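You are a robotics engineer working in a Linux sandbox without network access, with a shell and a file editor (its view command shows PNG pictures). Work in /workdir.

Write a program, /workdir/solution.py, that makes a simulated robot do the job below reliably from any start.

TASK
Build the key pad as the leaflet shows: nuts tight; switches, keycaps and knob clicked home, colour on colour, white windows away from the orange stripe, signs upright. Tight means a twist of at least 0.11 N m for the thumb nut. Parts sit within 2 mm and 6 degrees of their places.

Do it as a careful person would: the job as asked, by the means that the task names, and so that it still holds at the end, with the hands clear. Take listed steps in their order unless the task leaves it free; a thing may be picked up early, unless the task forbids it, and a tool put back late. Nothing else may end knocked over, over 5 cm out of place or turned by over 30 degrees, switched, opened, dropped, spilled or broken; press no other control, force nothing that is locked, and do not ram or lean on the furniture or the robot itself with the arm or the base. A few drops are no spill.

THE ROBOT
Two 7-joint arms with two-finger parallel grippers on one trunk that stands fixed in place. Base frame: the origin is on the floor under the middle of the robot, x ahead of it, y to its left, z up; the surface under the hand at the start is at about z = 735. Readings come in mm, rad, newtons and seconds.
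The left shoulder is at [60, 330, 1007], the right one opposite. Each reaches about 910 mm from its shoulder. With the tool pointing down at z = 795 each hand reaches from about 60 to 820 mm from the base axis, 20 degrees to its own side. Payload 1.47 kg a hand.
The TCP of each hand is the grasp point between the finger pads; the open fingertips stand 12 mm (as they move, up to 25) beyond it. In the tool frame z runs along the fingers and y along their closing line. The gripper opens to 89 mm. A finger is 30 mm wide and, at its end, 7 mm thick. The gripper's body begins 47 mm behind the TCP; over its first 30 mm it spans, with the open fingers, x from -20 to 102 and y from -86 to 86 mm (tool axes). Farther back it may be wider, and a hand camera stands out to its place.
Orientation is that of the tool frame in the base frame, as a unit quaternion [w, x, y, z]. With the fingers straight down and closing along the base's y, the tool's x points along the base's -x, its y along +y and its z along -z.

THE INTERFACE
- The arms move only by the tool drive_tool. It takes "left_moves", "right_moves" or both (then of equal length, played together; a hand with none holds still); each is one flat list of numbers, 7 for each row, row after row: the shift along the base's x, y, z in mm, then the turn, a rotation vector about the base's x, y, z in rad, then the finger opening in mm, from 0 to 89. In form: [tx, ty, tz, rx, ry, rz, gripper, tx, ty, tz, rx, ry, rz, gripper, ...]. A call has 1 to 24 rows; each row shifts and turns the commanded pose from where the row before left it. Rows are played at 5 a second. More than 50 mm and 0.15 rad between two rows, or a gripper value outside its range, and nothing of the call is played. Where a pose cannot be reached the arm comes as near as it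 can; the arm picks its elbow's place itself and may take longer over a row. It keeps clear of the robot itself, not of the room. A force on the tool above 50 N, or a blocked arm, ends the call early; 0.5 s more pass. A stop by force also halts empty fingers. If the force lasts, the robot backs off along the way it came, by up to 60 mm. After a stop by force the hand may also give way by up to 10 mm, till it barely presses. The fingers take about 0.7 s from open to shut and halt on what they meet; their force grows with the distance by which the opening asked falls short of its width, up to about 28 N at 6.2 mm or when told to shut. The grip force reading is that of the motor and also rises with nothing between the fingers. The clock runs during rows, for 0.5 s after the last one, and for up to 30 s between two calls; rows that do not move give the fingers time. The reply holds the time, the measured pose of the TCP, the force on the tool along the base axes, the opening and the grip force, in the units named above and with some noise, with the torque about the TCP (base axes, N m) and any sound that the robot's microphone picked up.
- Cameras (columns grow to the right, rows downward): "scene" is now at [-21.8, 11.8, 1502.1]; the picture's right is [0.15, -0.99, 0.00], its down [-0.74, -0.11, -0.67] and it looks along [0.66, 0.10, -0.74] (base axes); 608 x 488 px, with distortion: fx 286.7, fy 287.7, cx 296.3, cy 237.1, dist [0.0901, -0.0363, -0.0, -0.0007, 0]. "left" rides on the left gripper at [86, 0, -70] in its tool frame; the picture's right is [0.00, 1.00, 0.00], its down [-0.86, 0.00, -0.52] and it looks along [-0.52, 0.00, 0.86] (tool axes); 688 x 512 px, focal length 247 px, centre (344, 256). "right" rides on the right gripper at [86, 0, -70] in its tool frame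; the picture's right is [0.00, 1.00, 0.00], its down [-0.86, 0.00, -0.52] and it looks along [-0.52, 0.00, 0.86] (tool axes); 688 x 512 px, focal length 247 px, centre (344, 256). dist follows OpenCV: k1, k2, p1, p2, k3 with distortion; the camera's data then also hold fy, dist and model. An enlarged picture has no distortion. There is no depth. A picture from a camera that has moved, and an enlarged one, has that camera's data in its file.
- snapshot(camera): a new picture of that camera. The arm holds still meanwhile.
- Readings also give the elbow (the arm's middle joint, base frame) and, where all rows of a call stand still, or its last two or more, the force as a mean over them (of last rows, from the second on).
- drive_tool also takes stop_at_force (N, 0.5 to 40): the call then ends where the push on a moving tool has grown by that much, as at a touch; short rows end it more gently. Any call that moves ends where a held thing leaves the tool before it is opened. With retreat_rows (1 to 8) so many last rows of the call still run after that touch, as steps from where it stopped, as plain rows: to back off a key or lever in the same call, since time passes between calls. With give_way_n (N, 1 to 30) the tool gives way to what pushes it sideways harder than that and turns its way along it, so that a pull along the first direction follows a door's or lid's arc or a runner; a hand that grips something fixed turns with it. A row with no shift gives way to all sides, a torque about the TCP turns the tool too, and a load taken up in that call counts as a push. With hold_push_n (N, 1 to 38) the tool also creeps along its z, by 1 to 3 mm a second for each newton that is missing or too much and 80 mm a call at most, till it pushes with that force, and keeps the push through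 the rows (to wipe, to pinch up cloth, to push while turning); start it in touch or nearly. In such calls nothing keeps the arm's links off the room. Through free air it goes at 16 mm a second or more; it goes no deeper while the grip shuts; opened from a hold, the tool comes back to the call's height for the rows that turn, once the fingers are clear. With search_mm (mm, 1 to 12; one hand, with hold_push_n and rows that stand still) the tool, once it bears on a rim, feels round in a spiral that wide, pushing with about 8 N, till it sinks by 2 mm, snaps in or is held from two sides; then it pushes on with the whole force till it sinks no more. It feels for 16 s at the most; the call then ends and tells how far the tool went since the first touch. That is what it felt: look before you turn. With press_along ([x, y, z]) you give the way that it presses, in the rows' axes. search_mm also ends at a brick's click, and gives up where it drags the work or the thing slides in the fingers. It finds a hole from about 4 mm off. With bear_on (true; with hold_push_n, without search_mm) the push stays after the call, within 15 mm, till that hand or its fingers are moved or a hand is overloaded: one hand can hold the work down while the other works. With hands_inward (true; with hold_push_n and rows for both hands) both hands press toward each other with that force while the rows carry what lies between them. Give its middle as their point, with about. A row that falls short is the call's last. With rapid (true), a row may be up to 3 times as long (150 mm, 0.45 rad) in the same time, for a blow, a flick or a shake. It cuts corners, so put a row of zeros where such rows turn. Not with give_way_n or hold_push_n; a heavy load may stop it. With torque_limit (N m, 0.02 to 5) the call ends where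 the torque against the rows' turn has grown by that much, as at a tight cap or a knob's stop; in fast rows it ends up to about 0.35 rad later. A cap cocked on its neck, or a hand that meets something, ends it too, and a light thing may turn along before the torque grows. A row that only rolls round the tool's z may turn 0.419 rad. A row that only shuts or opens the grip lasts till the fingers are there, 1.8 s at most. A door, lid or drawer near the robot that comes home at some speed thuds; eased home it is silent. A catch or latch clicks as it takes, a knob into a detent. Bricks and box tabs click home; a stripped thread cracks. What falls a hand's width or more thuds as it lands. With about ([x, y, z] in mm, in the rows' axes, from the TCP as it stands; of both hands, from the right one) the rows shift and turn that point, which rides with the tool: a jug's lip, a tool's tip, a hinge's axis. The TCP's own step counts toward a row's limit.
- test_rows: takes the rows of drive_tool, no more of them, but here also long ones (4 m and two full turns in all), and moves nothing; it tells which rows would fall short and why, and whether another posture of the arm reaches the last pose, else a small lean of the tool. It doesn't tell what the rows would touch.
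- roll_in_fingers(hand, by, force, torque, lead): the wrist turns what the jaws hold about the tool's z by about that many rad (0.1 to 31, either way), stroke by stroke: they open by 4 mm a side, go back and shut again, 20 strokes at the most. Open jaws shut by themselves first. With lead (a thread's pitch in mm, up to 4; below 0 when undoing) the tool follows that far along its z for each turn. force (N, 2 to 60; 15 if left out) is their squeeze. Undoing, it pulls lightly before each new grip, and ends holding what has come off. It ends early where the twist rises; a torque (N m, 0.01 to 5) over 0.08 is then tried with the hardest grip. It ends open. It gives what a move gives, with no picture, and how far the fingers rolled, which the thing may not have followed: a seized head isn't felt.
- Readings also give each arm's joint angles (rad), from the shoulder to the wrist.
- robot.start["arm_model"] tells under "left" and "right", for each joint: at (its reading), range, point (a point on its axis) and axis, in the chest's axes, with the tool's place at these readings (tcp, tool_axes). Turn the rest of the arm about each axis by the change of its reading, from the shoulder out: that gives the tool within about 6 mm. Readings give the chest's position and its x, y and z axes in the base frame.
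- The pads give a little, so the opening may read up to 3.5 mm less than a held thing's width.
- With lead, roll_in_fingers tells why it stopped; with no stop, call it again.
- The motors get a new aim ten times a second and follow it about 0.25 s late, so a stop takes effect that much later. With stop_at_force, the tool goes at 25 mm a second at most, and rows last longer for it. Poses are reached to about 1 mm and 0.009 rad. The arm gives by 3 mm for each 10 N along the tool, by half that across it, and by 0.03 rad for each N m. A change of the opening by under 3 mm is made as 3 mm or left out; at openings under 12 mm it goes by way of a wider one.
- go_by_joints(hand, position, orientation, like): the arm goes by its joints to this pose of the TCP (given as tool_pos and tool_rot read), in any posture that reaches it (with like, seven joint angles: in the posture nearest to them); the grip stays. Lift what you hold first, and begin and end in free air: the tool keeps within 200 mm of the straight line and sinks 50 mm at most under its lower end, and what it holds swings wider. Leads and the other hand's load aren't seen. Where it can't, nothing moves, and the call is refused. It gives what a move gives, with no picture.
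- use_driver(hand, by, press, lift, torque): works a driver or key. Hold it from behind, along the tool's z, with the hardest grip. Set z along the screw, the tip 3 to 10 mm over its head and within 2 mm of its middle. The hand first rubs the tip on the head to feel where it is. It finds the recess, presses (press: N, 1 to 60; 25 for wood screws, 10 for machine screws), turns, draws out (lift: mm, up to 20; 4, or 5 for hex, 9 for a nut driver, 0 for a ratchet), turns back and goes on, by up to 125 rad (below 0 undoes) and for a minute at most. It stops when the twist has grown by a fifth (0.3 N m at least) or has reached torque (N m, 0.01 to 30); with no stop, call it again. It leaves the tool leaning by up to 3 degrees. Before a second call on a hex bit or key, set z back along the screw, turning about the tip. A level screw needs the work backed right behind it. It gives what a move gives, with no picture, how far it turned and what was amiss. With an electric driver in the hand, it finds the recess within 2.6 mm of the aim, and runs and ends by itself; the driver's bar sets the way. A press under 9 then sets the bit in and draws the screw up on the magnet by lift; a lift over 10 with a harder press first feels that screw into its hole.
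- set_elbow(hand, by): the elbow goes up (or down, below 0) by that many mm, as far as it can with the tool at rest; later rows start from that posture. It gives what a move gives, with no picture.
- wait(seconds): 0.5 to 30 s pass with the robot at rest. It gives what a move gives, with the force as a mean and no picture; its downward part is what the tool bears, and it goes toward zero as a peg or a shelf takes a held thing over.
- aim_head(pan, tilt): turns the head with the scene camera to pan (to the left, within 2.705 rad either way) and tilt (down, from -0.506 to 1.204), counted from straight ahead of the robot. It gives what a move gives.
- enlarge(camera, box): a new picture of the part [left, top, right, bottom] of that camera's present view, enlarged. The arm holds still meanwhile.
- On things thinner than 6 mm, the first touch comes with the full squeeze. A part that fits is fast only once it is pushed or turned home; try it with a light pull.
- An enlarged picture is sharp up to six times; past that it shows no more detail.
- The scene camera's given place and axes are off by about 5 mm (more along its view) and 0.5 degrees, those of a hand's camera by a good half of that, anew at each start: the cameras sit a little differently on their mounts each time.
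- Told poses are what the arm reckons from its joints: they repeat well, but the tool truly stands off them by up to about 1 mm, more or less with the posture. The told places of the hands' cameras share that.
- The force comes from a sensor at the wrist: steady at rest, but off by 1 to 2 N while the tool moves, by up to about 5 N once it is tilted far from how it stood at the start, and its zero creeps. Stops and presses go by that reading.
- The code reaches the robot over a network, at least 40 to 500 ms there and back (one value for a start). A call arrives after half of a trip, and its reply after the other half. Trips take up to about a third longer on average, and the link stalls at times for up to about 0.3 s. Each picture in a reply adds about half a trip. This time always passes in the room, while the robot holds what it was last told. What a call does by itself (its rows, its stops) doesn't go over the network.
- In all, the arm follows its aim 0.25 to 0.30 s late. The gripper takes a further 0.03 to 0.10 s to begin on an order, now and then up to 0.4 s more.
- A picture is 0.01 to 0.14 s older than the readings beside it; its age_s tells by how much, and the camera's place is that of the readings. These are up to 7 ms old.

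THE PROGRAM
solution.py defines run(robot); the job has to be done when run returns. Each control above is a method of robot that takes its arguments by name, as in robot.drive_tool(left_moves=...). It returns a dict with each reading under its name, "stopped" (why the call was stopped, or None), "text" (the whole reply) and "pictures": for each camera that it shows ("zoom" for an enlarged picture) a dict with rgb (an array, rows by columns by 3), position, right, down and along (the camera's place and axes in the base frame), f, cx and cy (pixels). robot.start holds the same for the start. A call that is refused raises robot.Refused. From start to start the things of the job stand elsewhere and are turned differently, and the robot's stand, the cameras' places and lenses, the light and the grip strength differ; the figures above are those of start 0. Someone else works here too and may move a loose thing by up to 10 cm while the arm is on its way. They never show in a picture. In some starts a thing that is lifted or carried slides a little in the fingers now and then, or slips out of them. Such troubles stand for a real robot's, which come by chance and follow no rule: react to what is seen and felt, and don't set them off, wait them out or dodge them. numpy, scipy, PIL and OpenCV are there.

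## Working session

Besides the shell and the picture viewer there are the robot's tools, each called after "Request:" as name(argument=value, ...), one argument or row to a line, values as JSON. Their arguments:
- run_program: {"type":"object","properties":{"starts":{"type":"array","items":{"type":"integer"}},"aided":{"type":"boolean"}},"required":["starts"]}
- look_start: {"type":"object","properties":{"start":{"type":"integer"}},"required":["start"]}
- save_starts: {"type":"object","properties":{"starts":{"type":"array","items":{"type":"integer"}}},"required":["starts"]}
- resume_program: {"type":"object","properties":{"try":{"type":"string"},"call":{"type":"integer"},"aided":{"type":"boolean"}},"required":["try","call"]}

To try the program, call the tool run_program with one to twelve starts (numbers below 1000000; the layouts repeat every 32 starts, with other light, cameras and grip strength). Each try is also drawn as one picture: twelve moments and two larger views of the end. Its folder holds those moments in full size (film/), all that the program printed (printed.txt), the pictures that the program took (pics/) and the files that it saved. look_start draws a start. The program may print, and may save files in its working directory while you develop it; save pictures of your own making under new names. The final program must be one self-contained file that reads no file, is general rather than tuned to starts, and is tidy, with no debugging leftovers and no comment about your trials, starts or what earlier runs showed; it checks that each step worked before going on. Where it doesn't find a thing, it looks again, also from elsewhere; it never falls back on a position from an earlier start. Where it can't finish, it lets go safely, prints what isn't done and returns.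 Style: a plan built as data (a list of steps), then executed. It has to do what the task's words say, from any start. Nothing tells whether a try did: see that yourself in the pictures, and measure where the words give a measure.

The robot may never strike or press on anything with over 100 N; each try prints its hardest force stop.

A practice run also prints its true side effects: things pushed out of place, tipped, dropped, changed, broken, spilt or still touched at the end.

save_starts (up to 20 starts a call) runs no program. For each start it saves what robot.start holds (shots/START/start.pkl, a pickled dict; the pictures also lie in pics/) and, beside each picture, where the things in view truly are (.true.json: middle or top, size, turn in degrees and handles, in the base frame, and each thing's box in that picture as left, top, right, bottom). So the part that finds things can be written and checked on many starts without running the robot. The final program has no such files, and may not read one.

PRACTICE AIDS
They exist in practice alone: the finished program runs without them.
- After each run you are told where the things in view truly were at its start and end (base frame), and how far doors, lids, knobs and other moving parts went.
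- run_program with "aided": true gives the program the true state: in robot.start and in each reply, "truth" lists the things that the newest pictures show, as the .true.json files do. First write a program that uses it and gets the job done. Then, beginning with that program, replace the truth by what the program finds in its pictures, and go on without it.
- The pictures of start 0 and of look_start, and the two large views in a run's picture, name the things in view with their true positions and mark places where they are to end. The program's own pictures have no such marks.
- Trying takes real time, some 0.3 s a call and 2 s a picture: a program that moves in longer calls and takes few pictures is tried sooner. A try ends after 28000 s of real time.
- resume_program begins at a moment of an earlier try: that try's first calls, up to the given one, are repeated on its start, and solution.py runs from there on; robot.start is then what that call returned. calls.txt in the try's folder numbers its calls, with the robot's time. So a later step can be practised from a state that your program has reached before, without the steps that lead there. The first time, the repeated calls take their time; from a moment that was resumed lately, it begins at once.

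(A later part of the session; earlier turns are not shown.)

```bash
cd /workdir && cat src/d_view.py src/e_things.py src/f_find.py
```

```text
# ---------------------------------------------------------------- pictures

def chroma(rgb):
    """Hue (degrees), saturation and brightness."""
    red, green, blue = np.moveaxis(rgb, -1, 0)
    bright = rgb.max(-1)
    a, b = (red - (green + blue) / 2) / (bright + 12), 0.866 * (green - blue) / (bright + 12)
    return np.degrees(np.arctan2(b, a)), np.hypot(a, b), bright


def colour_balance(views):
    """The gains that give the wooden table in these views its usual colour."""
    rgb = np.vstack([view.rgb[view.clear > 0][::7] for view in views]).astype(np.float32)
    hue, saturation, bright = chroma(rgb)
    wood = np.median(rgb[(np.abs(hue - 33) < 12) & (np.abs(saturation - 0.52) < 0.17) & (bright > 60)], axis=0)
    return (np.array([1.4, 1.0, 0.52]) * wood[1] / wood).astype(np.float32)


class View:
    """A picture with the camera's true place, and with a mask of where nothing stands in the way."""

    def __init__(self, rgb, pose, f, centre, balance=1.0, covers=()):
        self.rgb, self.pose, self.eye, self.balance = rgb, pose, pose[:3, 3], balance
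        self.f, self.centre, self.size = f, np.asarray(centre, float), np.array(rgb.shape[1::-1])
        self.clear = np.zeros(rgb.shape[:2], np.uint8)
        self.clear[2:-2, 2:-2] = 1
        for corners in covers:
            self.cover(corners)

    def cover(self, corners):
        outline = np.clip(self.project(corners), -2e4, 2e4).astype(np.int32)
        cv2.fillConvexPoly(self.clear, cv2.convexHull(outline), 0)

    def recast(self, axes, corner, pitch, size, covers=()):
        """The picture on a grid in a plane: the first two axes, from a corner point, at a pitch in mm."""
        local = (corner - self.eye) @ axes
        f, centre = local[2] / pitch, -local[:2] / pitch
        lenses = [np.array([[k, 0, c[0]], [0, k, c[1]], [0, 0, 1]]) for k, c in ((self.f, self.centre), (f, centre))]
        warp, size = lenses[1] @ axes.T @ self.pose[:3, :3] @ inverse(lenses[0]), tuple(int(n) for n in size)
        shrink = pitch * self.scale(corner + axes[:, :2] @ size * pitch / 2)
        rgb = cv2.GaussianBlur(self.rgb, (0, 0), 0.4 * min(shrink, 20)) if shrink > 1.3 else self.rgb
        view = View(cv2.warpPerspective(rgb, warp, size, borderMode=cv2.BORDER_REPLICATE),
                    frame(self.eye, axes), f, centre, self.balance, covers)
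        view.clear &= cv2.warpPerspective(self.clear, warp, size, flags=cv2.INTER_NEAREST)
        return view

    def around(self, point, radius, pitch, covers=()):
        axes = rot(swing(self.pose[:3, 2], point - self.eye)) @ self.pose[:3, :3]
        return self.recast(axes, point - axes @ [radius, radius, 0], pitch, [2 * radius / pitch] * 2, covers)

    @cached_property
    def tone(self):
        return cv2.GaussianBlur(np.sqrt(self.rgb.astype(np.float32) + 4) * 16, (0, 0), 0.9)

    @cached_property
    def paints(self):
        """How strongly each pixel speaks for each of the PAINTS rather than for the background, from -1 to 1."""
        hue, saturation, bright = chroma(cv2.GaussianBlur(self.rgb.astype(np.float32), (0, 0), 0.5) * self.balance)
        blur = 1 + np.square(25 / (bright + 1))
        fits = [np.exp(-0.5 * (np.square(wrap(hue - h) / dh) + np.square((saturation - s) / ds)) / blur)
                for h, dh, s, ds in TINTS.values()]
        off_grey = np.square(saturation) + 0.03 - 0.34 * saturation * np.cos(np.radians(hue - 42))
        fits = np.array([np.exp(-0.5 * off_grey / 0.11 ** 2 / blur)] + fits, np.float32)
        share = fits / (fits.sum(0) + 0.03)
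        light = np.clip((bright - 55) / 40, 0, 1)
        layers = np.array([0 * light + 0.15, share[0] * light, np.maximum(share[0], bright < 35) * (1 - light), *share])
        usual = np.maximum((layers * self.clear).sum((1, 2), keepdims=True) / (self.clear.sum() + 1), 0.15)
        usual[WOOD + 1:] = 0.15
        return (np.log(0.85 * layers / usual + 0.15) / 1.9 * self.clear).astype(np.float32)

    @cached_property
    def edges(self):
        """The edge at each pixel as a complex number: its clearness, turned by twice its direction."""
        slope = cv2.Sobel(self.tone, -1, 0, 1) - 1j * cv2.Sobel(self.tone, -1, 1, 0)
        field = (slope ** 2).sum(2) / ((np.abs(slope) ** 2).sum(2) + 30 ** 2) * cv2.erode(self.clear, np.ones((3, 3)))
        return cv2.GaussianBlur(field.real, (0, 0), 0.8) + 1j * cv2.GaussianBlur(field.imag, (0, 0), 0.8)

    def project(self, points):
        local = (points - self.eye) @ self.pose[:3, :3]
        return local[..., :2] / np.maximum(local[..., 2:], 1.0) * self.f + self.centre

    def scale(self, point):
        """Pixels to the mm at a point."""
        return self.f / max((point - self.eye) @ self.pose[:3, 2], 1.0)

    def cells(self, points):
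        cell = np.clip(np.rint(self.project(points)), 0, self.size - 1).astype(int)
        return cell[..., 1], cell[..., 0]

    def sees(self, points):
        return self.clear[self.cells(points)] > 0

    def trace(self, shape, pose, reach, slip, screens):
        """The picture's edges within reach (mm) of the shape's: points, pixels, normals, strengths."""
        index = shape.seen_edges(apply(inverse(pose), self.eye))
        index = index[self.sees(apply(pose, shape.points[index]))]
        for screen in screens:
            index = index[~screen.hides(apply(pose, shape.points[index]), self.eye)]
        points = apply(pose, shape.points[index])
        if len(index) < 4:
            return index[:0], np.zeros((0, 2)), np.zeros((0, 2)), np.zeros(0)
        scale, pixels = self.scale(points.mean(0)), self.project(points)
        along = unit(self.project(points + 0.01 * shape.tangents[index] @ pose[:3, :3].T) - pixels)
        normals, pixels = along[:, ::-1] * [1, -1], pixels + slip * scale
        span = max(2, round(reach * scale))
        steps = np.arange(-span - 2, span + 3)
        grid = (pixels[:, None, None] + normals[:, None, None] * steps[:, None, None]
                + along[:, None, None] * np.array([[-1.5], [0], [1.5]])).reshape(len(index), -1, 2).astype(np.float32)
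        tones = cv2.remap(self.tone, grid, None, cv2.INTER_LINEAR, borderMode=cv2.BORDER_REPLICATE)
        tones = tones.reshape(len(index), len(steps), 3, 3)
        rise = norm((tones[:, 2:] - tones[:, :-2]).mean(2))
        before, here, after = rise[:, :-2], rise[:, 1:-1], rise[:, 2:]
        peaks = (here >= before) & (here > after) & (here > 4)
        best = np.where(peaks, np.sqrt(here) * np.exp(-(steps[2:-2] / span) ** 2), 0).argmax(1)
        pick = np.arange(len(index)), best
        bend = np.minimum(before[pick] - 2 * here[pick] + after[pick], -1e-6)
        offset = steps[best + 2] + np.clip(0.5 * (before[pick] - after[pick]) / bend, -1, 1)
        return index, pixels + normals * offset[:, None], normals, np.minimum(here[pick] / 15, 1) * peaks[pick]


# ---------------------------------------------------------------- fitting

def nudged(pose, step, pivot):
    """The pose shifted by step[:3] and turned by step[3:] about one of its own points."""
    axes = rot(step[..., 3:]) @ pose[..., :3, :3]
    return frame(apply(pose, pivot) + step[..., :3] - axes @ pivot, axes)


def refine(shape, pose, views, reaches, leeway, axes=np.eye(3), slip=0.4, screens=()):
    """Fits a pose to the edges in the views. Gives the pose and the share of its edges that were found.

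    leeway tells how far it may stray along (mm) and about (degrees) the given axes. Each view may slip
    a little on its own, as the arm's readings do, and the shape may swell by about a tenth of a mm.
    screens are things that may hide it.
    """
    count = len(views)
    spreads = np.r_[leeway[:3], np.radians(leeway[3:]), max(0.08 / shape.radius, 0.002), [slip if count > 1 else 1e-3] * 2 * count]
    prior = np.diag(1 / spreads)
    prior[:6, :6] = prior[:6, :6] @ np.kron(np.eye(2), axes.T)
    state, start, found, total = np.zeros(len(prior)), pose, 0.0, 0.0
    for reach in reaches:
        traces = [view.trace(shape, pose, reach, state[7 + 2 * k:9 + 2 * k], screens) for k, view in enumerate(views)]
        for _ in range(3):
            lhs = prior.T @ prior
            rhs, found, total = -lhs @ state, 0.0, 0.0
            for k, (view, (index, pixels, normals, strengths)) in enumerate(zip(views, traces)):
                if len(index) == 0:
                    continue
                points = apply(pose, shape.points[index])
                scale, now, arms = view.scale(points.mean(0)), view.project(points), points - apply(pose, shape.middle)
                pull = np.c_[normals, -dot(normals, now - view.centre) / view.f] @ view.pose[:3, :3].T
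                pull *= (view.f / scale / ((points - view.eye) @ view.pose[:3, 2]))[:, None]
                rows = np.zeros((len(index), len(state)))
                rows[:, :7] = np.c_[pull, np.cross(arms, pull), dot(arms, pull)]
                rows[:, 7 + 2 * k:9 + 2 * k] = normals
                miss = dot(pixels - now, normals) / scale - rows[:, 6:] @ state[6:]
                noise = np.hypot(0.15, 0.6 / scale)
                trust = shape.weights[index] * strengths
                weights = trust / (1 + (miss / max(reach / 3, noise)) ** 2) ** 2 / (2 * noise) ** 2
                lhs, rhs = lhs + rows.T @ (rows * weights[:, None]), rhs + rows.T @ (weights * miss)
                found += trust @ np.exp(-0.5 * (miss / (1.5 * noise)) ** 2)
                total += shape.weights[index].sum()
            state += np.linalg.solve(lhs, rhs)
            pose = nudged(start, state[:6], shape.middle)
    refine.swell = state[6]
    return pose, found / max(total, 12.0)


# ---------------------------------------------------------------- the things of the job

TABLE = 735.0
WORK_AREA = np.array([[330.0, -480.0], [1010.0, 760.0]])
LOOSE, TILTING, STANDING = (3, 3, 3, 20, 20, 20), (5, 5, 4, 8, 8, 4), (5, 5, 1, 0.3, 0.3, 4)


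@dataclass(frozen=True)
class Hold:
    """A piece of a part that the pads can close on."""
    centre: tuple
    size: tuple
    across: int             # the part's axis along which they close
    bite: tuple             # how far the pads reach past the centre: at least, as wished, at most
    slide: float = 0.0      # how far the centre may move along the part's x
    cost: float = 0.0


@dataclass(frozen=True)
class Seat:
    """How a part goes into its place. Heights count from where it ends up."""
    floor: float            # of what the fingers must stay above
    entry: float            # at which it first meets its guide
    caught: float           # below which the guide has it
    drop: float             # from which it may be let go
    lean: float             # degrees that the hand may lean there


@dataclass(frozen=True)
class Kind:
    level: float            # height above the table at which it is searched for
    rest: float             # height of its origin, as a rule
    leeway: tuple           # how loosely a first guess holds: mm along and degrees about x, y, z
    symmetry: int = 1       # how often its outline repeats in a turn; 0 if it is round
    colour: float = 1.0     # how much its paint counts beside its edges
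    good: float = 0.55      # the least score of a fit that is believed
    holds: tuple = ()
    seat: Seat = None


LEAFLET = Kind(3, 0, (20, 20, 1, 0.5, 0.5, 3))
TRAY = Kind(13, 0, STANDING)
BASE = Kind(18, 0, STANDING, holds=(Hold((0, 0, 8), (31, 72, 12), 1, (1, 5, 6.5), 10),), seat=Seat(0, 3, 3, 1, 25))
BOARD = Kind(17, 16, TILTING, seat=Seat(-5.5, 17, 11, 5, 35),
             holds=(Hold((0, 0, 0.8), (31, 56, 1.6), 1, (1.8, 4, 5.5), 50),
                    Hold((*SHAFT, 15), (6, 6, 8), 0, (3, 6, 7), cost=25)))
PLATE = Kind(21, 16, TILTING, seat=Seat(0, 15.5, 9.5, 6, 35),
             holds=(Hold((0, 0, 2.5), (31, 56, 4.9), 1, (0.2, 3, 4), 60),))
NUT = Kind(13, 3, LOOSE, 0, 0.4, 0.5, seat=Seat(-4, 8, 6, 0.5, 15),
           holds=(Hold((0, 0, 8), (18.8, 18.8, 4), 1, (-2, 4, 5.5)), Hold((0, 0, 6), (8, 8, 12), 2, (0, 4, 5), cost=15)))
SWITCH = Kind(13, 10, LOOSE, 4, 1.0, 0.7, seat=Seat(0, 8, 4.2, 4, 20),
              holds=(Hold((0, 0, 0), (15.65, 15.65, 4), 1, (-4.5, 2, 4)), Hold((0, 0, 1.3), (5, 5, 18), 2, (1, 4, 5), cost=20)))
KEYCAP = Kind(13, 3, LOOSE, 4, 1.0, 0.9, seat=Seat(-6, 4.5, 2.5, 1, 12),
              holds=(Hold((0, 0, 5), (17.6, 17.6, 4), 1, (-5.2, 3, 4)), Hold((0, 0, 6), (12, 12, 12.2), 2, (0, 4, 5), cost=15)))
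KNOB = Kind(20, 3, LOOSE, 0, 0.15, 0.5, seat=Seat(-2.5, 13, 9, 3, 20),
            holds=(Hold((0, 0, 10), (21.6, 21.6, 4), 1, (-2, 5, 7)), Hold((0, 0, 9), (12, 12, 17.4), 2, (0, 4, 5), cost=15)))
IN_FOAM = Seat(-4.5, 3.5, 2.2, 2, 62)
ON_TABLE = Seat(0, 3, 9, 5, 62)


@dataclass(eq=False)
class Thing:
    name: str
    kind: Kind
    shape: Shape
    place: np.ndarray = None    # on the base
    pose: np.ndarray = None     # where it was last seen
    turn_known: bool = True

    @property
    def middle(self):
        return apply(self.pose, self.shape.middle)

    def placed(self):
        return Shape(1).add(self.shape, self.pose, edges=False)


def all_things():
    things = [Thing("leaflet", LEAFLET, leaflet_shape()),
              Thing("switch tray", TRAY, tray_shape([(-30, 47.5, 8, 114), (60, 47.5, 8, 114)], True)),
              Thing("keycap tray", TRAY, tray_shape([(-45, 72, 8, 64), (45, 72, 8, 64)], False)),
              Thing("base", BASE, base_shape()),
              Thing("board", BOARD, board_shape(), frame((0, 0, BOARD_SEAT))),
              Thing("plate", PLATE, plate_shape(), frame((0, 0, PLATE_SEAT)))]
    things += [Thing(f"{side} nut", NUT, nut_shape(), frame((*stud, PLATE_TOP)))
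               for side, stud in zip(("left", "right"), STUDS)]
    things += [Thing(f"{colour} keycap", KEYCAP, cap_shape(colour), frame((*at, CAP_SEAT))) for colour, at in KEYS.items()]
    things += [Thing(f"{colour} switch", SWITCH, switch_shape(colour), frame((*at, PLATE_TOP))) for colour, at in KEYS.items()]
    things.append(Thing("knob", KNOB, knob_shape(), frame((*SHAFT, KNOB_SEAT))))
    return {thing.name: thing for thing in things}


# ---------------------------------------------------------------- finding things in pictures

RANDOM = np.random.default_rng(0)


def paint_fits(view, poses, shape, looks):
    fits = view.paints[(looks[..., 3].astype(int), *view.cells(apply(poses, looks[..., :3] + shape.middle)))]
    return np.where(looks[..., 4] > 0, fits, -0.5 * np.maximum(fits, 0))


def likeness(thing, poses, views):
    """How well the thing, at each of a stack of poses, explains the paints and edges in the views."""
    shape, total = thing.shape, 0
    for view in views:
        sights = unit(((view.eye - apply(poses, shape.middle))[:, None] @ poses[:, :3, :3])[:, 0])
        aspects, index = np.unique(ASPECT_TREE.query(sights)[1], return_inverse=True)
        looks, edges = (np.array(part)[index] for part in zip(*map(shape.aspect, aspects)))
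        points = apply(poses, edges[..., :3] + shape.middle)
        ways = unit(view.project(points + edges[..., 3:] @ np.swapaxes(poses[:, :3, :3], 1, 2)) - view.project(points))
        total += 2 * thing.kind.colour * paint_fits(view, poses, shape, looks).mean(1)
        total += (view.edges[view.cells(points)] * (ways @ [1, -1j]) ** 2).real.mean(1)
    return total / len(views)


def painted(shape, pose, views):
    """From a close sampling of one pose: how well all its paints fit, and how well its main paint does."""
    looks = np.array([shape.look(unit(apply(inverse(pose), view.eye) - shape.middle), 4000) for view in views])
    fits = np.array([paint_fits(view, pose, shape, look) for view, look in zip(views, looks)])
    main = (looks[..., 3] == shape.paint) & (looks[..., 4] > 0) & (fits != 0)
    return 2 * fits.mean(), fits[main].sum() / (main.sum() + 50)


def tints_fit(shape, pose, views, screens):
    """How well the bright paints that are in view fit, each counting alike; 1 if there is none."""
    paints, fits = [], []
    for view in views:
        look = shape.look(unit(apply(inverse(pose), view.eye) - shape.middle), 12000)
        look = look[(look[:, 3] > WOOD) & (look[:, 4] > 0)]
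        points = apply(pose, look[:, :3] + shape.middle)
        look = look[view.sees(points) & ~np.any([screen.hides(points, view.eye) for screen in screens], axis=0)]
        paints, fits = np.r_[paints, look[:, 3]], np.r_[fits, paint_fits(view, pose, shape, look)]
    return np.mean([fits[paints == paint].mean() for paint in set(paints) if np.sum(paints == paint) > 5] or [1.0])


def marking(shape, pose, views):
    """How well the window or sign agrees with the views, up to 1, at each further quarter turn."""
    points, shades = shape.face
    shifts = raised(np.array(list(product(np.arange(-3, 4) * 0.25, repeat=2))), 0)
    scores = [np.zeros(4)]
    for view in views:
        eye = apply(inverse(pose), view.eye)
        seen = view.sees(apply(pose, points)) & ~shape.hides(points, eye)
        if seen.mean() > 0.35 and unit(eye)[2] > 0.25:
            tones = view.tone[view.cells(apply(pose, points[seen] + shifts[:, None]))].mean(-1)
            tones, wanted = (unit(a - a.mean(1, keepdims=True)) for a in (tones, shades[:, seen]))
            scores.append((tones @ wanted.T).max(0))
    return np.sum(scores, axis=0) / max(len(scores) - 1, 1)


def climb(thing, poses, views, rounds):
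    """Lets the likeliest poses climb by random steps. A round is (poses kept, tries for each, step size)."""
    spread, scores = thing.kind.leeway, likeness(thing, poses, views)
    for kept, tries, size in rounds:
        poses = poses[np.argsort(-scores)[:kept]]
        steps = RANDOM.normal(size=(len(poses), tries, 6)) * np.r_[spread[:3], np.radians(spread[3:])] * size
        steps *= RANDOM.uniform(size=(len(poses), tries, 1))
        steps[:, 0] = 0
        tried = nudged(np.repeat(poses, tries, axis=0), steps.reshape(-1, 6), thing.shape.middle)
        scores = likeness(thing, tried, views)
        best = scores.reshape(-1, tries).argmax(1) + tries * np.arange(len(poses))
        poses, scores = tried[best], scores[best]
    return poses[np.argsort(-scores)]


def tumbled(shape, middle, count, spread):
    """Random poses about a middle, a third of them upright."""
    axes = Rotation.random(count, RANDOM).as_matrix()
    axes[::3] = rot_z(RANDOM.uniform(0, 360, len(axes[::3])))
    return frame(middle + RANDOM.normal(size=(count, 3)) * spread - axes @ shape.middle, axes)


@dataclass
class Fit:
    pose: np.ndarray
    score: float = -1.0
    turn_known: bool = True     # false where no view shows its window or sign clearly


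class Finder:
    """Finds things in a set of views, past the other things that are known."""

    def __init__(self, views, things):
        self.views, self.things, self.maps = views, things, {}

    def others(self, thing):
        return [other for other in self.things if other is not thing and other.pose is not None]

    def decoys(self, thing):
        """The corners of what could be taken for the thing: the leaflet's pictures, and all in its own paint."""
        return [apply(other.pose, corners) for other in self.others(thing) for corners, _, paint, _ in other.shape.solids
                if (other.name == "leaflet" and paint == 0) or (paint == thing.shape.paint and paint > WOOD)]

    def overhead(self, area, height, pitch):
        """Paints and edges of all views on one level grid, whose rows run against y."""
        key = area.tobytes(), height, pitch
        if key not in self.maps:
            covers = [apply(thing.pose, thing.shape.solids[-1][0]) for thing in self.things
                      if thing.name == "leaflet" and thing.pose is not None]
            paints = edges = seen = 0
            for view in self.views:
                top = view.recast(np.diag([1, -1, -1]), np.array([area[0, 0], area[1, 1], height]), pitch,
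                                  (area[1] - area[0]) / pitch, covers)
                paints, edges, seen = paints + np.maximum(top.paints, 0), edges + top.edges, seen + top.clear
            self.maps = {key: (np.concatenate([paints, [edges.real, edges.imag]]) / np.maximum(seen, 1.5)).astype(np.float32)}
        return self.maps[key]

    def sweep(self, thing, area, count):
        """The likeliest upright poses with the thing's middle in the area, each with its score."""
        shape, pitch = thing.shape, 1.5 if thing.shape.fine else 3.0
        rim = int(1.1 * shape.radius / pitch) + 2
        wide = area + [[-rim * pitch], [rim * pitch]]
        maps = self.overhead(wide, TABLE + thing.kind.level, pitch).copy()
        for corners in self.decoys(thing):
            hull = cv2.convexHull(((corners[:, :2] - [wide[0, 0], wide[1, 1]]) * [1, -1] / pitch).astype(np.int32))
            cv2.polylines(cv2.fillConvexPoly(maps[shape.paint], hull, 0), [hull], True, 0, 3)
        looks, edges = shape.aspect(0)
        looks = looks[looks[:, 3] == shape.paint] if shape.fine else looks[::3]
        stress = 8.0 if thing.kind.symmetry == 4 else thing.kind.colour
        yaws = {0: [0], 4: [0, 30, 60], 1: range(0, 360, 5)}[thing.kind.symmetry]
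        rows, columns = np.array(maps.shape[1:]) - 2 * rim
        scores = np.zeros((len(yaws), rows, columns), np.float32)
        for score, axes in zip(scores, rot_z(np.array(yaws, float))):
            ways = (unit(edges[:, 3:] @ axes.T) @ [1, -1j, 0]) ** 2 / len(edges)
            cells = np.rint(np.vstack([looks[:, :3], edges[:, :3], edges[:, :3]]) @ axes.T * [1, -1, 0] / pitch).astype(int) + rim
            layers = np.r_[looks[:, 3], [-2] * len(edges), [-1] * len(edges)].astype(int)
            weights = np.r_[stress * (3 * looks[:, 4] - 1) / len(looks), ways.real, ways.imag].astype(np.float32)
            for (u, v, _), layer, weight in zip(cells, layers, weights):
                score += weight * maps[layer, v:v + rows, u:u + columns]
        found, best = [], scores.max(0)
        for other in self.others(thing):
            if shape.fine and other.shape.fine:
                u, v = (other.middle[:2] - [area[0, 0], area[1, 1]]) * [1, -1] / pitch
                cv2.circle(best, (int(u), int(v)), int(10 / pitch), -9, -1)
        for _ in range(count):
            v, u = np.unravel_index(best.argmax(), best.shape)
            axes = rot_z(float(yaws[scores[:, v, u].argmax()]))
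            middle = np.array([area[0, 0] + u * pitch, area[1, 1] - v * pitch, TABLE + thing.kind.rest + shape.middle[2]])
            found.append((frame(middle - axes @ shape.middle, axes), float(best[v, u])))
            cv2.circle(best, (int(u), int(v)), int(min(shape.radius, 40) / pitch), -9, -1)
        return [(pose, score) for pose, score in found if score > -9]

    def nearby(self, thing, middle):
        """The views that show the place best, small cuts of them, and what may hide the thing there."""
        shape = thing.shape
        ring = middle + raised(circle(0, 0, shape.radius, 8), 0)
        shown = [view.sees(ring).mean() * np.sqrt(view.scale(middle)) * unit(view.eye - middle)[2] for view in self.views]
        views = [self.views[k] for k in np.argsort(shown)[::-1][:3] if shown[k] > 0.4 * max(shown)]
        reach, pitch = (2.2 * shape.radius, 0.4) if shape.fine else (1.4 * shape.radius, shape.radius / 70)
        screens = [other.placed() for other in self.others(thing) if norm(other.middle - middle) < other.shape.radius + reach]
        covers = [corners for corners in self.decoys(thing) if norm(corners.mean(0) - middle) > 17]
        covers += [solid[0] for screen in screens for solid in screen.solids if solid[0][:, 2].min() > middle[2] + 2]
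        cuts = [view.around(middle, reach, max(pitch, 0.8 / view.scale(middle)), covers) for view in views]
        return views, cuts, screens

    def settle(self, thing, pose, sight, leeway=None, axes=np.eye(3)):
        """Fits the edges from a close guess, turns the thing the way its window or sign shows, and rates the fit."""
        (views, cuts, screens), shape, kind = sight, thing.shape, thing.kind
        reaches = (2, 1.2, 0.8) if shape.fine else (6, 4, 2.5, 1.5, 1)
        pose, support = refine(shape, pose, views, reaches, leeway or kind.leeway, axes, screens=screens)
        marks, turn_known = [0.0], True
        if kind.symmetry == 4:
            marks = marking(shape, pose, views)
            turn_known = marks.max() > max(0.7, np.sort(marks)[-2] + 0.02)
            pose = pose @ frame(axes=rot_z(90.0 * marks.argmax() * (marks.max() > 0.4)))
            pose, support = refine(shape, pose, views, (0.8, 0.5), leeway or kind.leeway, axes, screens=screens)
        middle, sunk = apply(pose, shape.middle), apply(pose, shape.corners)[:, 2].min() < TABLE - 6
        if not views or sunk or any(screen.holds(middle) for screen in screens if shape.fine):
            return Fit(pose)
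        paint, colour = painted(shape, pose, cuts)
        return Fit(pose, support + kind.colour * (paint + min(colour, 0)) + 0.4 * max(max(marks) - 0.4, 0), turn_known)

    def fit(self, thing, guess):
        """The thing's pose near a rough guess, however it lies."""
        shape, middle = thing.shape, apply(guess, thing.shape.middle)
        sight = _, cuts, _ = self.nearby(thing, middle)
        if not cuts:
            return Fit(guess)
        if shape.fine:
            rough = climb(thing, tumbled(shape, middle, 600, [2.5, 2.5, 5]), cuts, [(20, 15, 1.3), (10, 30, 1)])
            poses = np.concatenate([tumbled(shape, apply(rough[0], shape.middle), 2000, 1), rough, [guess]])
            poses = climb(thing, poses, cuts, [(120, 10, 0.8), (60, 20, 0.6), (30, 30, 0.4), (15, 40, 0.25)])
        else:
            poses = np.array([guess, nudged(guess, np.r_[0, 0, 0, np.pi * guess[:3, 2]], shape.middle)])
            poses = climb(thing, poses.repeat(6, axis=0), cuts, [(12, 25, 2), (12, 25, 1.4), (8, 40, 1), (5, 50, 0.5)])
        apart = [pose for k, pose in enumerate(poses) if all(angle(pose[:3, 2], other[:3, 2]) > 12 for other in poses[:k])]
        return max((self.settle(thing, pose, sight) for pose in apart[:4] + [poses[1], guess]), key=lambda fit: fit.score)

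    def search(self, thing, area, guess=None):
        """The best fit of the thing at a guess or anywhere in an area."""
        best = Fit(None) if guess is None else self.fit(thing, guess)
        if best.score < thing.kind.good + 0.25:
            found = self.sweep(thing, area, 5 if thing.shape.fine else 2)
            for pose, promise in found:
                if best.score < thing.kind.good or promise > 0.7 * found[0][1]:
                    best = max(best, self.fit(thing, pose), key=lambda fit: fit.score)
        return best
```

```bash
cd /workdir && cat src/g_arm.py src/h_plan.py
```

```text
# ---------------------------------------------------------------- the arms

class Setback(Exception):
    """A step did not go as planned and has to be taken up again."""


def attitude(yaw, lean=(0, 0, 0)):
    """The axes of a tool that points down at a yaw and is then leaned by a rotation vector."""
    return rot(lean) @ rot_z(yaw) @ DOWN


def lean_of(tool):
    return swing(-UP, tool[..., :3, 2])


class Arm:
    def __init__(self, robot, name):
        self.robot, self.name, self.side = robot, name, 1 if name == "left" else -1
        self.shoulder = np.add(robot.start["chest position"], [60, 330 * self.side, 0])
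        self.rest = frame((330, 400 * self.side, 980), attitude(150 * self.side))
        self.mount, self.balance = CAMERA, None
        self.load, self.grip = None, None   # what it holds, and that thing's pose in the tool's frame
        self.read(robot.start)
        self.opening = min(OPEN, self.width)

    def read(self, reply):
        w, x, y, z = reply[f"{self.name}_tool_rot"]
        self.pose = frame(reply[f"{self.name}_tool_pos"], Rotation.from_quat([x, y, z, w]).as_matrix())
        self.width = reply[f"{self.name}_gripper_width"]
        self.joints = np.array(reply[f"{self.name}_joint angles"])
        return reply

    def roll(self, tool):
        """How far, in degrees, the wrist is rolled from the middle of its range in this pose."""
        upright = rot(-lean_of(tool)) @ tool[..., :3, :3]
        return wrap(heading(upright[..., 0]) - heading(tool[..., :3, 3] - self.shoulder))

    def strain(self, tool):
        """Above 1 where a pose lies at the end of the arm's reach or of the wrist's roll."""
        way = tool[..., :3, 3] - 247 * tool[..., :3, 2] - self.shoulder
        stretch = np.hypot(dot(way, tool[..., :3, 2]), norm(np.cross(way, tool[..., :3, 2])) - 76)
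        return np.maximum((stretch - 500) / 140, (np.abs(self.roll(tool)) - 100) / 55)

    def track(self, goals, shift=45.0, sweep=8.0):
        """The poses on the way through the goals, with the wrist rolling the way round that it can."""
        poses, roll = [self.pose], self.roll(self.pose)
        roll += 360 * np.round((self.side * np.degrees(self.joints[6]) - roll) / 360)
        for goal in goals:
            ends = np.array([poses[-1], goal])
            rolls = np.array([roll, self.roll(goal)])
            if turn_between(*ends) < 20:
                rolls[1] = roll + wrap(rolls[1] - roll)
            yaws, leans = heading(ends[:, :3, 3] - self.shoulder) + rolls + 180, lean_of(ends)
            count = max(norm(goal[:3, 3] - ends[0, :3, 3]) / shift,
                        (np.ptp(yaws) + np.degrees(norm(leans[1] - leans[0]))) / sweep, 1)
            mix = np.linspace([1, 0], [0, 1], int(np.ceil(count)) + 1)[1:]
            poses += list(frame(mix @ ends[:, :3, 3], attitude(mix @ yaws, mix @ leans)))
            roll = rolls[1]
        return np.array(poses)

    def rows(self, poses, opening):
        turns = rotvec(poses[1:, :3, :3] @ np.swapaxes(poses[:-1, :3, :3], 1, 2))
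        return np.c_[np.diff(poses[:, :3, 3], axis=0), turns, np.full(len(turns), opening)]

    def reaches(self, goals):
        """Whether the robot says that it can go through these poses."""
        rows = self.rows(self.track(goals, 2000, 50), self.opening)
        try:
            return "every row is in reach" in self.robot.test_rows(**{f"{self.name}_moves": rows.ravel().tolist()})
        except self.robot.Refused:
            return False

    def play(self, rows, **options):
        for k in range(0, len(rows), 24):
            moves = {f"{self.name}_moves": np.ravel(rows[k:k + 24]).tolist()}
            reply = self.read(self.robot.drive_tool(**moves, **options))
            if reply["stopped"]:
                break
        return reply

    def move(self, *goals, opening=None, shift=45.0, sweep=8.0, **options):
        """Goes through the poses, and comes to rest at the last."""
        self.opening = self.opening if opening is None else float(np.clip(opening, 0, OPEN))
        poses = self.track(goals, shift, sweep)
        return self.play(self.rows(np.concatenate([poses, poses[-1:]]), self.opening), **options)

    def go(self, *goals, **options):
        """The same, where nothing is meant to stop the hand."""
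        reply = self.move(*goals, **options)
        if reply["stopped"]:
            raise Setback(f"the {self.name} hand was stopped: {reply['stopped']}")
        if norm(self.pose[:3, 3] - goals[-1][:3, 3]) > 6 or turn_between(self.pose, goals[-1]) > 4:
            raise Setback(f"the {self.name} hand fell short")

    def jaws(self, opening):
        self.opening = float(np.clip(opening, 0, OPEN))
        return self.play([[0.0] * 6 + [self.opening]])

    def resting(self):
        return norm(self.pose[:3, 3] - self.rest[:3, 3]) < 10

    def holding(self):
        return self.width > self.opening + 1.5

    def enlarge(self, corner, zoom):
        size = np.array([688, 512]) / zoom
        corner = np.clip(corner, 0, [688, 512] - size)
        return self.robot.enlarge(camera=self.name, box=np.r_[corner, corner + size].tolist())["pictures"]["zoom"]

    def view(self, picture):
        told = frame(picture["position"], np.array([picture[axis] for axis in ("right", "down", "along")], float).T)
        tool = frame(told[:3, 3], rot(rotvec(told[:3, :3]))) @ inverse(CAMERA)
        return View(picture["rgb"], tool @ self.mount, picture["f"], (picture["cx"] - 0.5, picture["cy"] - 0.5),
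                    self.balance, [apply(tool, corners) for corners in hand_covers(self.width)])

    def look(self, point, span):
        """A view of about span mm around a point."""
        x, y, z = apply(inverse(self.pose @ CAMERA), point)
        zoom = float(np.clip(512 * z / (LENS * span), 1.05, 6))
        view = self.view(self.enlarge(np.array([x, y]) / z * LENS + np.array([344, 256]) * (1 - 1 / zoom), zoom))
        self.pose = view.pose @ inverse(self.mount)
        return view

    def overlook(self):
        """All that the camera sees past the hand, as one picture of four enlarged ones."""
        tiles = [[self.enlarge((left, top), 32 / 14) for left in (43, 344)] for top in (0, 224)]
        return dict(tiles[0][0], rgb=np.vstack([np.hstack([tile["rgb"] for tile in row]) for row in tiles]))

    def calibrate(self, pictures):
        """Finds from the open fingers how the camera sits on its mount, and from the table its colour cast."""
        views = [View(p["rgb"], CAMERA, p["f"], (p["cx"] - 0.5, p["cy"] - 0.5)) for p in pictures]
        fingers, support = max((refine(finger_outline(), frame((0, y, 0)), views, (8, 6, 4, 2.5, 1.5, 1, 0.6, 0.5),
                                       (3, 3, 3, 0.15, 0.15, 0.15), slip=1e-3) for y in (-3, 0, 3)), key=lambda fit: fit[1])
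        if support > 0.5:
            self.mount = inverse(fingers) @ CAMERA
        self.balance = colour_balance([self.view(picture) for picture in pictures])


# ---------------------------------------------------------------- room for the hand

class Relief:
    """The height of the things above each spot of the table."""
    CORNER, PITCH, SIZE = np.array([200.0, -650.0]), 0.5, np.array([1900, 3000])

    def __init__(self, things):
        heights = np.full(self.SIZE, TABLE, np.float32)
        solids = [solid for thing in things if thing.pose is not None for solid in thing.placed().solids if not solid[3]]
        for corners, planes, _, _ in solids:
            (x0, x1), (y0, y1) = self.cells(np.array([corners.min(0), corners.max(0)]))
            spots = np.moveaxis(np.mgrid[x0:x1 + 1, y0:y1 + 1], 0, -1) * self.PITCH + self.CORNER
            enter, leave = pierce(planes, np.pad(spots, [(0, 0), (0, 0), (0, 1)]), UP)
            patch = heights[x0:x1 + 1, y0:y1 + 1]
            patch[:] = np.maximum(patch, np.where(enter < leave, leave, 0))
        self.grown = {0: heights}

    def cells(self, points):
        cell = np.clip(np.rint((points[..., :2] - self.CORNER) / self.PITCH), 0, self.SIZE - 1).astype(int)
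        return cell[..., 0], cell[..., 1]

    def above(self, points, margin):
        """How high the points are above everything within a margin around them."""
        if margin not in self.grown:
            size = 2 * round(margin / self.PITCH) + 1
            self.grown[margin] = cv2.dilate(self.grown[0], cv2.getStructuringElement(cv2.MORPH_ELLIPSE, (size, size)))
        return points[..., 2] - self.grown[margin][self.cells(points)]

    def room(self, tool, width, margin):
        """How far the hand could sink from this pose, or these, with a margin around its fingers."""
        fingers, rest = hand_points(round(width))
        return min(self.above(apply(tool, fingers), margin).min(), self.above(apply(tool, rest), 6).min() - 4)

    def rested(self, thing):
        """The thing's pose, moved onto the table or a tray's floor if it seems to be a little above or below it."""
        lowest = apply(thing.pose, thing.shape.corners)[:, 2].min()
        gap = self.above(np.r_[thing.middle[:2], lowest], 0)
        return shifted(thing.pose, -gap * UP * (gap < 2.5 and lowest - gap < TABLE + TRAY_FLOOR + 1))

    def open_spots(self):
        """Spots on the near part of the table, each with how far it is from anything."""
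        free = cv2.distanceTransform((self.grown[0][::4, ::4] <= TABLE).astype(np.uint8), cv2.DIST_L2, 5) * 4 * self.PITCH
        spots = raised(np.array(list(product(range(400, 561, 20), range(-330, 481, 30)))), TABLE)
        return spots, free[tuple(cell // 4 for cell in self.cells(spots))]


def skin(box, pitch):
    lines = [np.linspace(low, high, int(np.ceil((high - low) / pitch)) + 1) for low, high in box.T]
    points = np.array(list(product(*lines)))
    points = points[np.any((points == box[0]) | (points == box[1]), axis=1)]
    return np.vstack([points, points * [1, -1, 1]])


@cache
def hand_points(width):
    """Points on the fingers' ends, and sparser ones on the rest of the hand."""
    boxes = hand_boxes(width)
    return np.vstack([skin(boxes[0], 2.6), skin(boxes[1], 4)]), np.vstack([skin(box, 12) for box in boxes[2:]])


def hand_corners(width):
    boxes = hand_boxes(width)
    boxes[2:] += [[-5], [5]]
    return np.vstack([skin(box, 999) for box in boxes])


def routes(arm, relief, goal, opening):
    """Lists of poses that bring the hand and its load to a goal clear of everything, the shortest first."""
    def at(pose, height, x=np.inf):
        return frame(np.clip(pose[:3, 3], [0, -np.inf, height], [x, np.inf, np.inf]), pose[:3, :3])

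    def clearance(poses):
        load = relief.above(apply(poses @ arm.grip, arm.load.shape.points), 6).min() if arm.load else np.inf
        return min(load, *(relief.room(poses, width, 6) for width in {opening, arm.opening}))

    ends = np.array([arm.pose, goal])
    least, most = min(clearance(ends) - 1, 12), max(arm.strain(ends).max() + 0.02, 1)
    ways = [[goal]] + [[at(arm.pose, height), at(goal, height), goal] for height in (830, 870, 930)]
    ways += [[at(arm.pose, 850), at(arm.pose, height, 450), at(goal, height, 450), at(goal, 850), goal] for height in (900, 1000)]
    for way in ways:
        poses = arm.track(way, 12, 4)
        if arm.strain(poses).max() <= most and clearance(poses) >= least:
            yield way


# ---------------------------------------------------------------- choosing where to put a thing

LEANS = np.arange(-30, 61, 5.0)
YAWS = np.arange(0, 360, 15.0)


@dataclass
class Goal:
    """A place for a thing, or a stack of places to choose from: on the host that takes it, or on the table."""
    place: np.ndarray
    seat: Seat
    host: Thing = None
    worth: float = 0.0
    rise: float = 0.0       # how high above it the thing is let go

    @property
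    def pose(self):
        return self.host.pose @ self.place if self.host else self.place


def leaned(yaw, lean):
    """The axes of a tool that is leaned about its closing line, camera up."""
    return rot_z(yaw) @ DOWN @ turn((0, 1, 0), lean)


def headroom(grips, width, seat):
    """For parts held with these grips: how high the fingers keep each above a seat, and how the hand leans there.

    A part that is held far from its middle cannot be aimed well enough, and gets no height that would do.
    """
    tools = inverse(grips)
    lowest = (tools[:, 2, :3] @ hand_corners(width).T).min(1) + tools[:, 2, 3]
    central = norm(apply(tools, [0, 0, tip(width)])[:, :2]) < 30
    return np.where(central, np.maximum(seat.floor + 0.7 - lowest, 0), 99), angle(tools[:, :3, 2], -UP)


def laying(thing, grips, width):
    """For each grip and each of the LEANS: what laying the thing on the table like that is worth, and its drop."""
    ups = leaned(0.0, LEANS)[:, 2]
    local = ups @ grips[:, :3, :3]
    corners = np.vstack([thing.shape.corners[np.argmin(thing.shape.corners @ way)] for way in ASPECTS[::20]])
    lowest = np.min([local @ corner for corner in np.unique(corners, axis=0)], axis=0) + grips[:, :3, 3] @ ups.T
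    drop = np.maximum(lowest - (ups @ hand_corners(width).T).min(1) + 0.8, 0)
    tilt = np.degrees(np.arccos(np.clip(local[..., 2], -1, 1)))
    tilt = np.maximum(tilt, 90 - tilt) if thing.kind is SWITCH else tilt
    return np.where(drop <= ON_TABLE.drop, 40 - 0.4 * tilt - 1.5 * drop - 0.05 * np.abs(LEANS), -99), drop


def seatings(arm, relief, grip, width, offer, slack=0):
    """Those places of an offer where the hand has room with this grip, the easiest first."""
    (rise,), (lean,) = headroom(grip[None], width, offer.seat)
    if rise <= offer.seat.drop + slack and lean <= offer.seat.lean + 5 * slack:
        tools = shifted(offer.pose @ inverse(grip), rise * UP)
        strain = arm.strain(tools)
        for k in np.argsort(np.maximum(strain, 0.5) + np.abs(arm.roll(tools) - arm.roll(arm.pose)) / 500)[:30]:
            if strain[k] < 1 + 0.05 * slack and all(relief.room(tools[k], w, 0 if slack else 1) > 0.3 - 2 * slack
                                                    for w in (width, width + 5)):
                yield Goal(offer.place[k], offer.seat, offer.host, rise=rise)


def layings(arm, relief, width, wish):
    """Places on the open table for the thing in the hand, from which it is easy to take up again."""
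    shape = arm.load.shape
    (worths,), (drops,) = laying(arm.load, arm.grip[None], width)
    spots, free = relief.open_spots()
    spots = spots[np.argsort(norm(spots[:, :2] - wish) + 20 * np.maximum(shape.radius + 50 - free, 0))[:8]]
    for k, spot in product(np.argsort(drops / 100 - worths)[:5], spots):
        poses = frame(axes=leaned(YAWS, LEANS[k])) @ arm.grip
        shift = spot - apply(poses, shape.middle)
        shift[:, 2] = TABLE + drops[k] - apply(poses[0], shape.corners)[:, 2].min()
        poses = shifted(poses, shift)
        tools = poses @ inverse(arm.grip)
        again = frame(spot, leaned(heading(poses[:, :3, 2]), min(tilt_of(poses[0]), 50)))
        strain = np.maximum(arm.strain(tools), arm.strain(again) if tilt_of(poses[0]) > 15 else 0)
        for j in np.argsort(np.maximum(strain, 0.4) + np.abs(arm.roll(tools) - arm.roll(arm.pose)) / 500)[:6]:
            if arm.strain(tools[j]) < 1 and relief.room(shifted(tools[j], 5 * UP), width + 6, 6) > 0:
                yield Goal(poses[j], ON_TABLE)


# ---------------------------------------------------------------- choosing a grasp

def grasps(thing, hold, count):
    """Random ways to close on a hold: the tool's poses, the widths between the pads, and what speaks against each."""
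    def either(values, chance):
        return values * (RANDOM.uniform(size=count) < chance)

    steps = {0: 72, 1: 2, 4: 4}[thing.kind.symmetry]
    piece = thing.pose[:3, :3] @ rot_z(RANDOM.integers(steps, size=count) * 360 / steps)
    slide = RANDOM.uniform(-1, 1, count) * hold.slide
    centres = apply(thing.pose, np.outer(slide, [1, 0, 0]) + hold.centre)
    normal = piece[:, :, hold.across] * RANDOM.choice([-1, 1], (count, 1))
    yaw = heading(normal) - 90 + either(RANDOM.normal(0, 28 if thing.shape.fine else 10, count), 0.3)
    cant = (90 - angle(normal, UP)) * (1 - either(RANDOM.uniform(size=count), 0.5)) + either(RANDOM.normal(0, 9, count), 0.25)
    lean = either(RANDOM.choice(LEANS, count), 0.75)
    axes = rot_z(yaw) @ turn((1, 0, 0), cant) @ leaned(0.0, lean)
    askew = angle(axes[:, :, 1], normal)
    widths = np.abs((axes[:, None, :, 1] @ piece)[:, 0]) @ hold.size
    if thing.kind.symmetry == 0:
        widths = np.minimum(widths, max(hold.size) + 2)
    least, wished, most = hold.bite
    uneven = np.abs((normal[:, None] @ axes)[:, 0]) * hold.size[hold.across] / 2
    depth = RANDOM.uniform(least, most, count) + uneven[:, 2]
    aside = either(RANDOM.uniform(-13, 13, count), 0.85)
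    local = np.c_[aside, np.zeros(count), tip(hold.size[hold.across]) - depth]
    bite = np.minimum(depth - uneven[:, 2], FINGER_HALF - 1 - np.abs(aside))
    cost = (hold.cost + 3 * np.maximum(wished - bite, 0) + 0.7 * askew + 0.15 * np.abs(aside) + 0.1 * np.abs(slide)
            + 0.06 * np.abs(lean) + 0.4 * np.maximum(lean - 45, 0) + 0.2 * np.abs(cant))
    keep = (bite >= least) & (np.abs(cant) < 35) & (askew < 52) & (widths < OPEN - 5)
    return frame(centres - (axes @ local[..., None])[..., 0], axes)[keep], widths[keep], cost[keep]


def way_in(tool):
    """The direction nearest to straight up in which the open fingers slide off what stands between them."""
    return unit(UP - tool[2, 1] * tool[:3, 1])


def gripped(thing, hold, tool):
    """The thing's pose in the tool's frame once the pads have squared and centred it."""
    grip = inverse(tool) @ thing.pose
    across = grip[1, :3] * (UP if hold.across == 2 else 1 - UP)
    if thing.kind.symmetry:
        across *= np.abs(across) == np.abs(across).max()
    squaring = swing(grip[:3, :3] @ across, np.array([0, 1, 0]))
    return nudged(grip, np.r_[0, -apply(grip, hold.centre)[1], 0, squaring], hold.centre)


@dataclass
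class Grasp:
    tool: np.ndarray
    hold: Hold
    opening: float
    worth: float

    @property
    def width(self):
        return self.hold.size[self.hold.across]


def ranked_grasps(thing, arm, relief, offers):
    """Grasps for which the hand has room, best first: those that serve an offer, or else lay the thing out better."""
    options = []
    for hold in thing.kind.holds:
        tools, widths, cost = grasps(thing, hold, 15000 if hold.cost else 60000)
        width, strain = hold.size[hold.across], arm.strain(tools)
        tight = RANDOM.uniform(size=len(tools)) < 0.5
        openings = np.minimum(widths + np.where(tight, 5.5, 10 if thing.shape.fine else 14), OPEN)
        tips = np.array(list(product(np.linspace(-1, 1, 5) * FINGER_HALF, (-1, 1), (0, 1))))
        tips = np.stack(np.broadcast_arrays(tips[:, 0], tips[:, 1] * (openings[:, None] / 2 + 7 * tips[:, 2]),
                                            tip(openings)[:, None]), axis=-1)
        keep = (strain < 1) & (relief.above(apply(tools, tips), 1).min(1) > 0.7)
        tools, widths, openings, tight = tools[keep], widths[keep], openings[keep], tight[keep]
        cost = cost[keep] + 20 * np.maximum(strain[keep] - 0.6, 0) + 8 * tight + 0.01 * np.abs(arm.roll(tools) - arm.roll(arm.pose))
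        grips = inverse(tools) @ thing.pose
        goals = [(laying(thing, grips, width)[0].max(1), None)]
        for offer in offers:
            rise, lean = headroom(grips, width, offer.seat)
            worths = offer.worth - 2.5 * rise - 8 * lean / offer.seat.lean
            goals.append((np.where((rise <= offer.seat.drop) & (lean <= offer.seat.lean), worths, -99), offer))
        for worths, offer in goals:
            options += [(Grasp(tools[k], hold, openings[k], worths[k] - cost[k]), 1 if tight[k] else 2, offer)
                        for k in np.argsort(cost - worths)[:8000] if worths[k] > -99]
    for grasp, margin, offer in sorted(options, key=lambda option: -option[0].worth):
        tool, grip = grasp.tool, inverse(grasp.tool) @ thing.pose
        if (all(relief.room(tool, width, margin) > 0.7 for width in (grasp.opening, grasp.width))
                and relief.room(shifted(tool, np.outer([8, 20, 35], way_in(tool))), grasp.opening, margin) > 0.7
                and (offer is None or any(seatings(arm, relief, grip, grasp.width, offer)))):
            yield grasp


# ---------------------------------------------------------------- choosing a place to look from

def viewpoints(arm, relief, point, distance, before):
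    """Poses from which the camera sees a point, best first; before holds the ways from which it was seen already."""
    sights = ASPECTS[ASPECTS[:, 2] > 0.78]
    sights = sights[relief.above(point + sights[:, None] * np.arange(22, distance, 4)[:, None], 1).min(1) > 0]
    outward = np.cross(unit((point - arm.shoulder) * [1, 1, 0]), UP)
    yaws = heading(arm.pose[:3, 1]) - 90 + np.arange(0, 360, 30)
    axes = np.concatenate([attitude(yaws, outward * np.radians(lean)) for lean in (0, 22)])
    sights, axes = np.repeat(sights, len(axes), axis=0), np.tile(axes, (len(sights), 1, 1))
    tools = frame(point + distance * sights - axes @ CAMERA[:3, 3], axes)
    x, y, z = apply(inverse(tools @ CAMERA), point).T
    worth = (RANDOM.normal(0, 0.1, len(tools)) - turn_between(tools, arm.pose) / 90 - norm(tools[:, :3, 3] - arm.pose[:3, 3]) / 500
             - np.abs(angle(sights, UP) - 26) / 20 - np.hypot(x, y + 0.25 * z) / np.abs(z) - np.maximum(arm.strain(tools), 0.6))
    for sight in before:
        worth += np.minimum(angle(sights, sight), 50) / 10
    keep = (np.abs(x) < 0.85 * z) & (y > -0.65 * z) & (y < 0) & (arm.strain(tools) < 0.95)
    return (tool for tool in tools[keep][np.argsort(-worth[keep])] if relief.room(tool, arm.opening, 6) > 15)
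```

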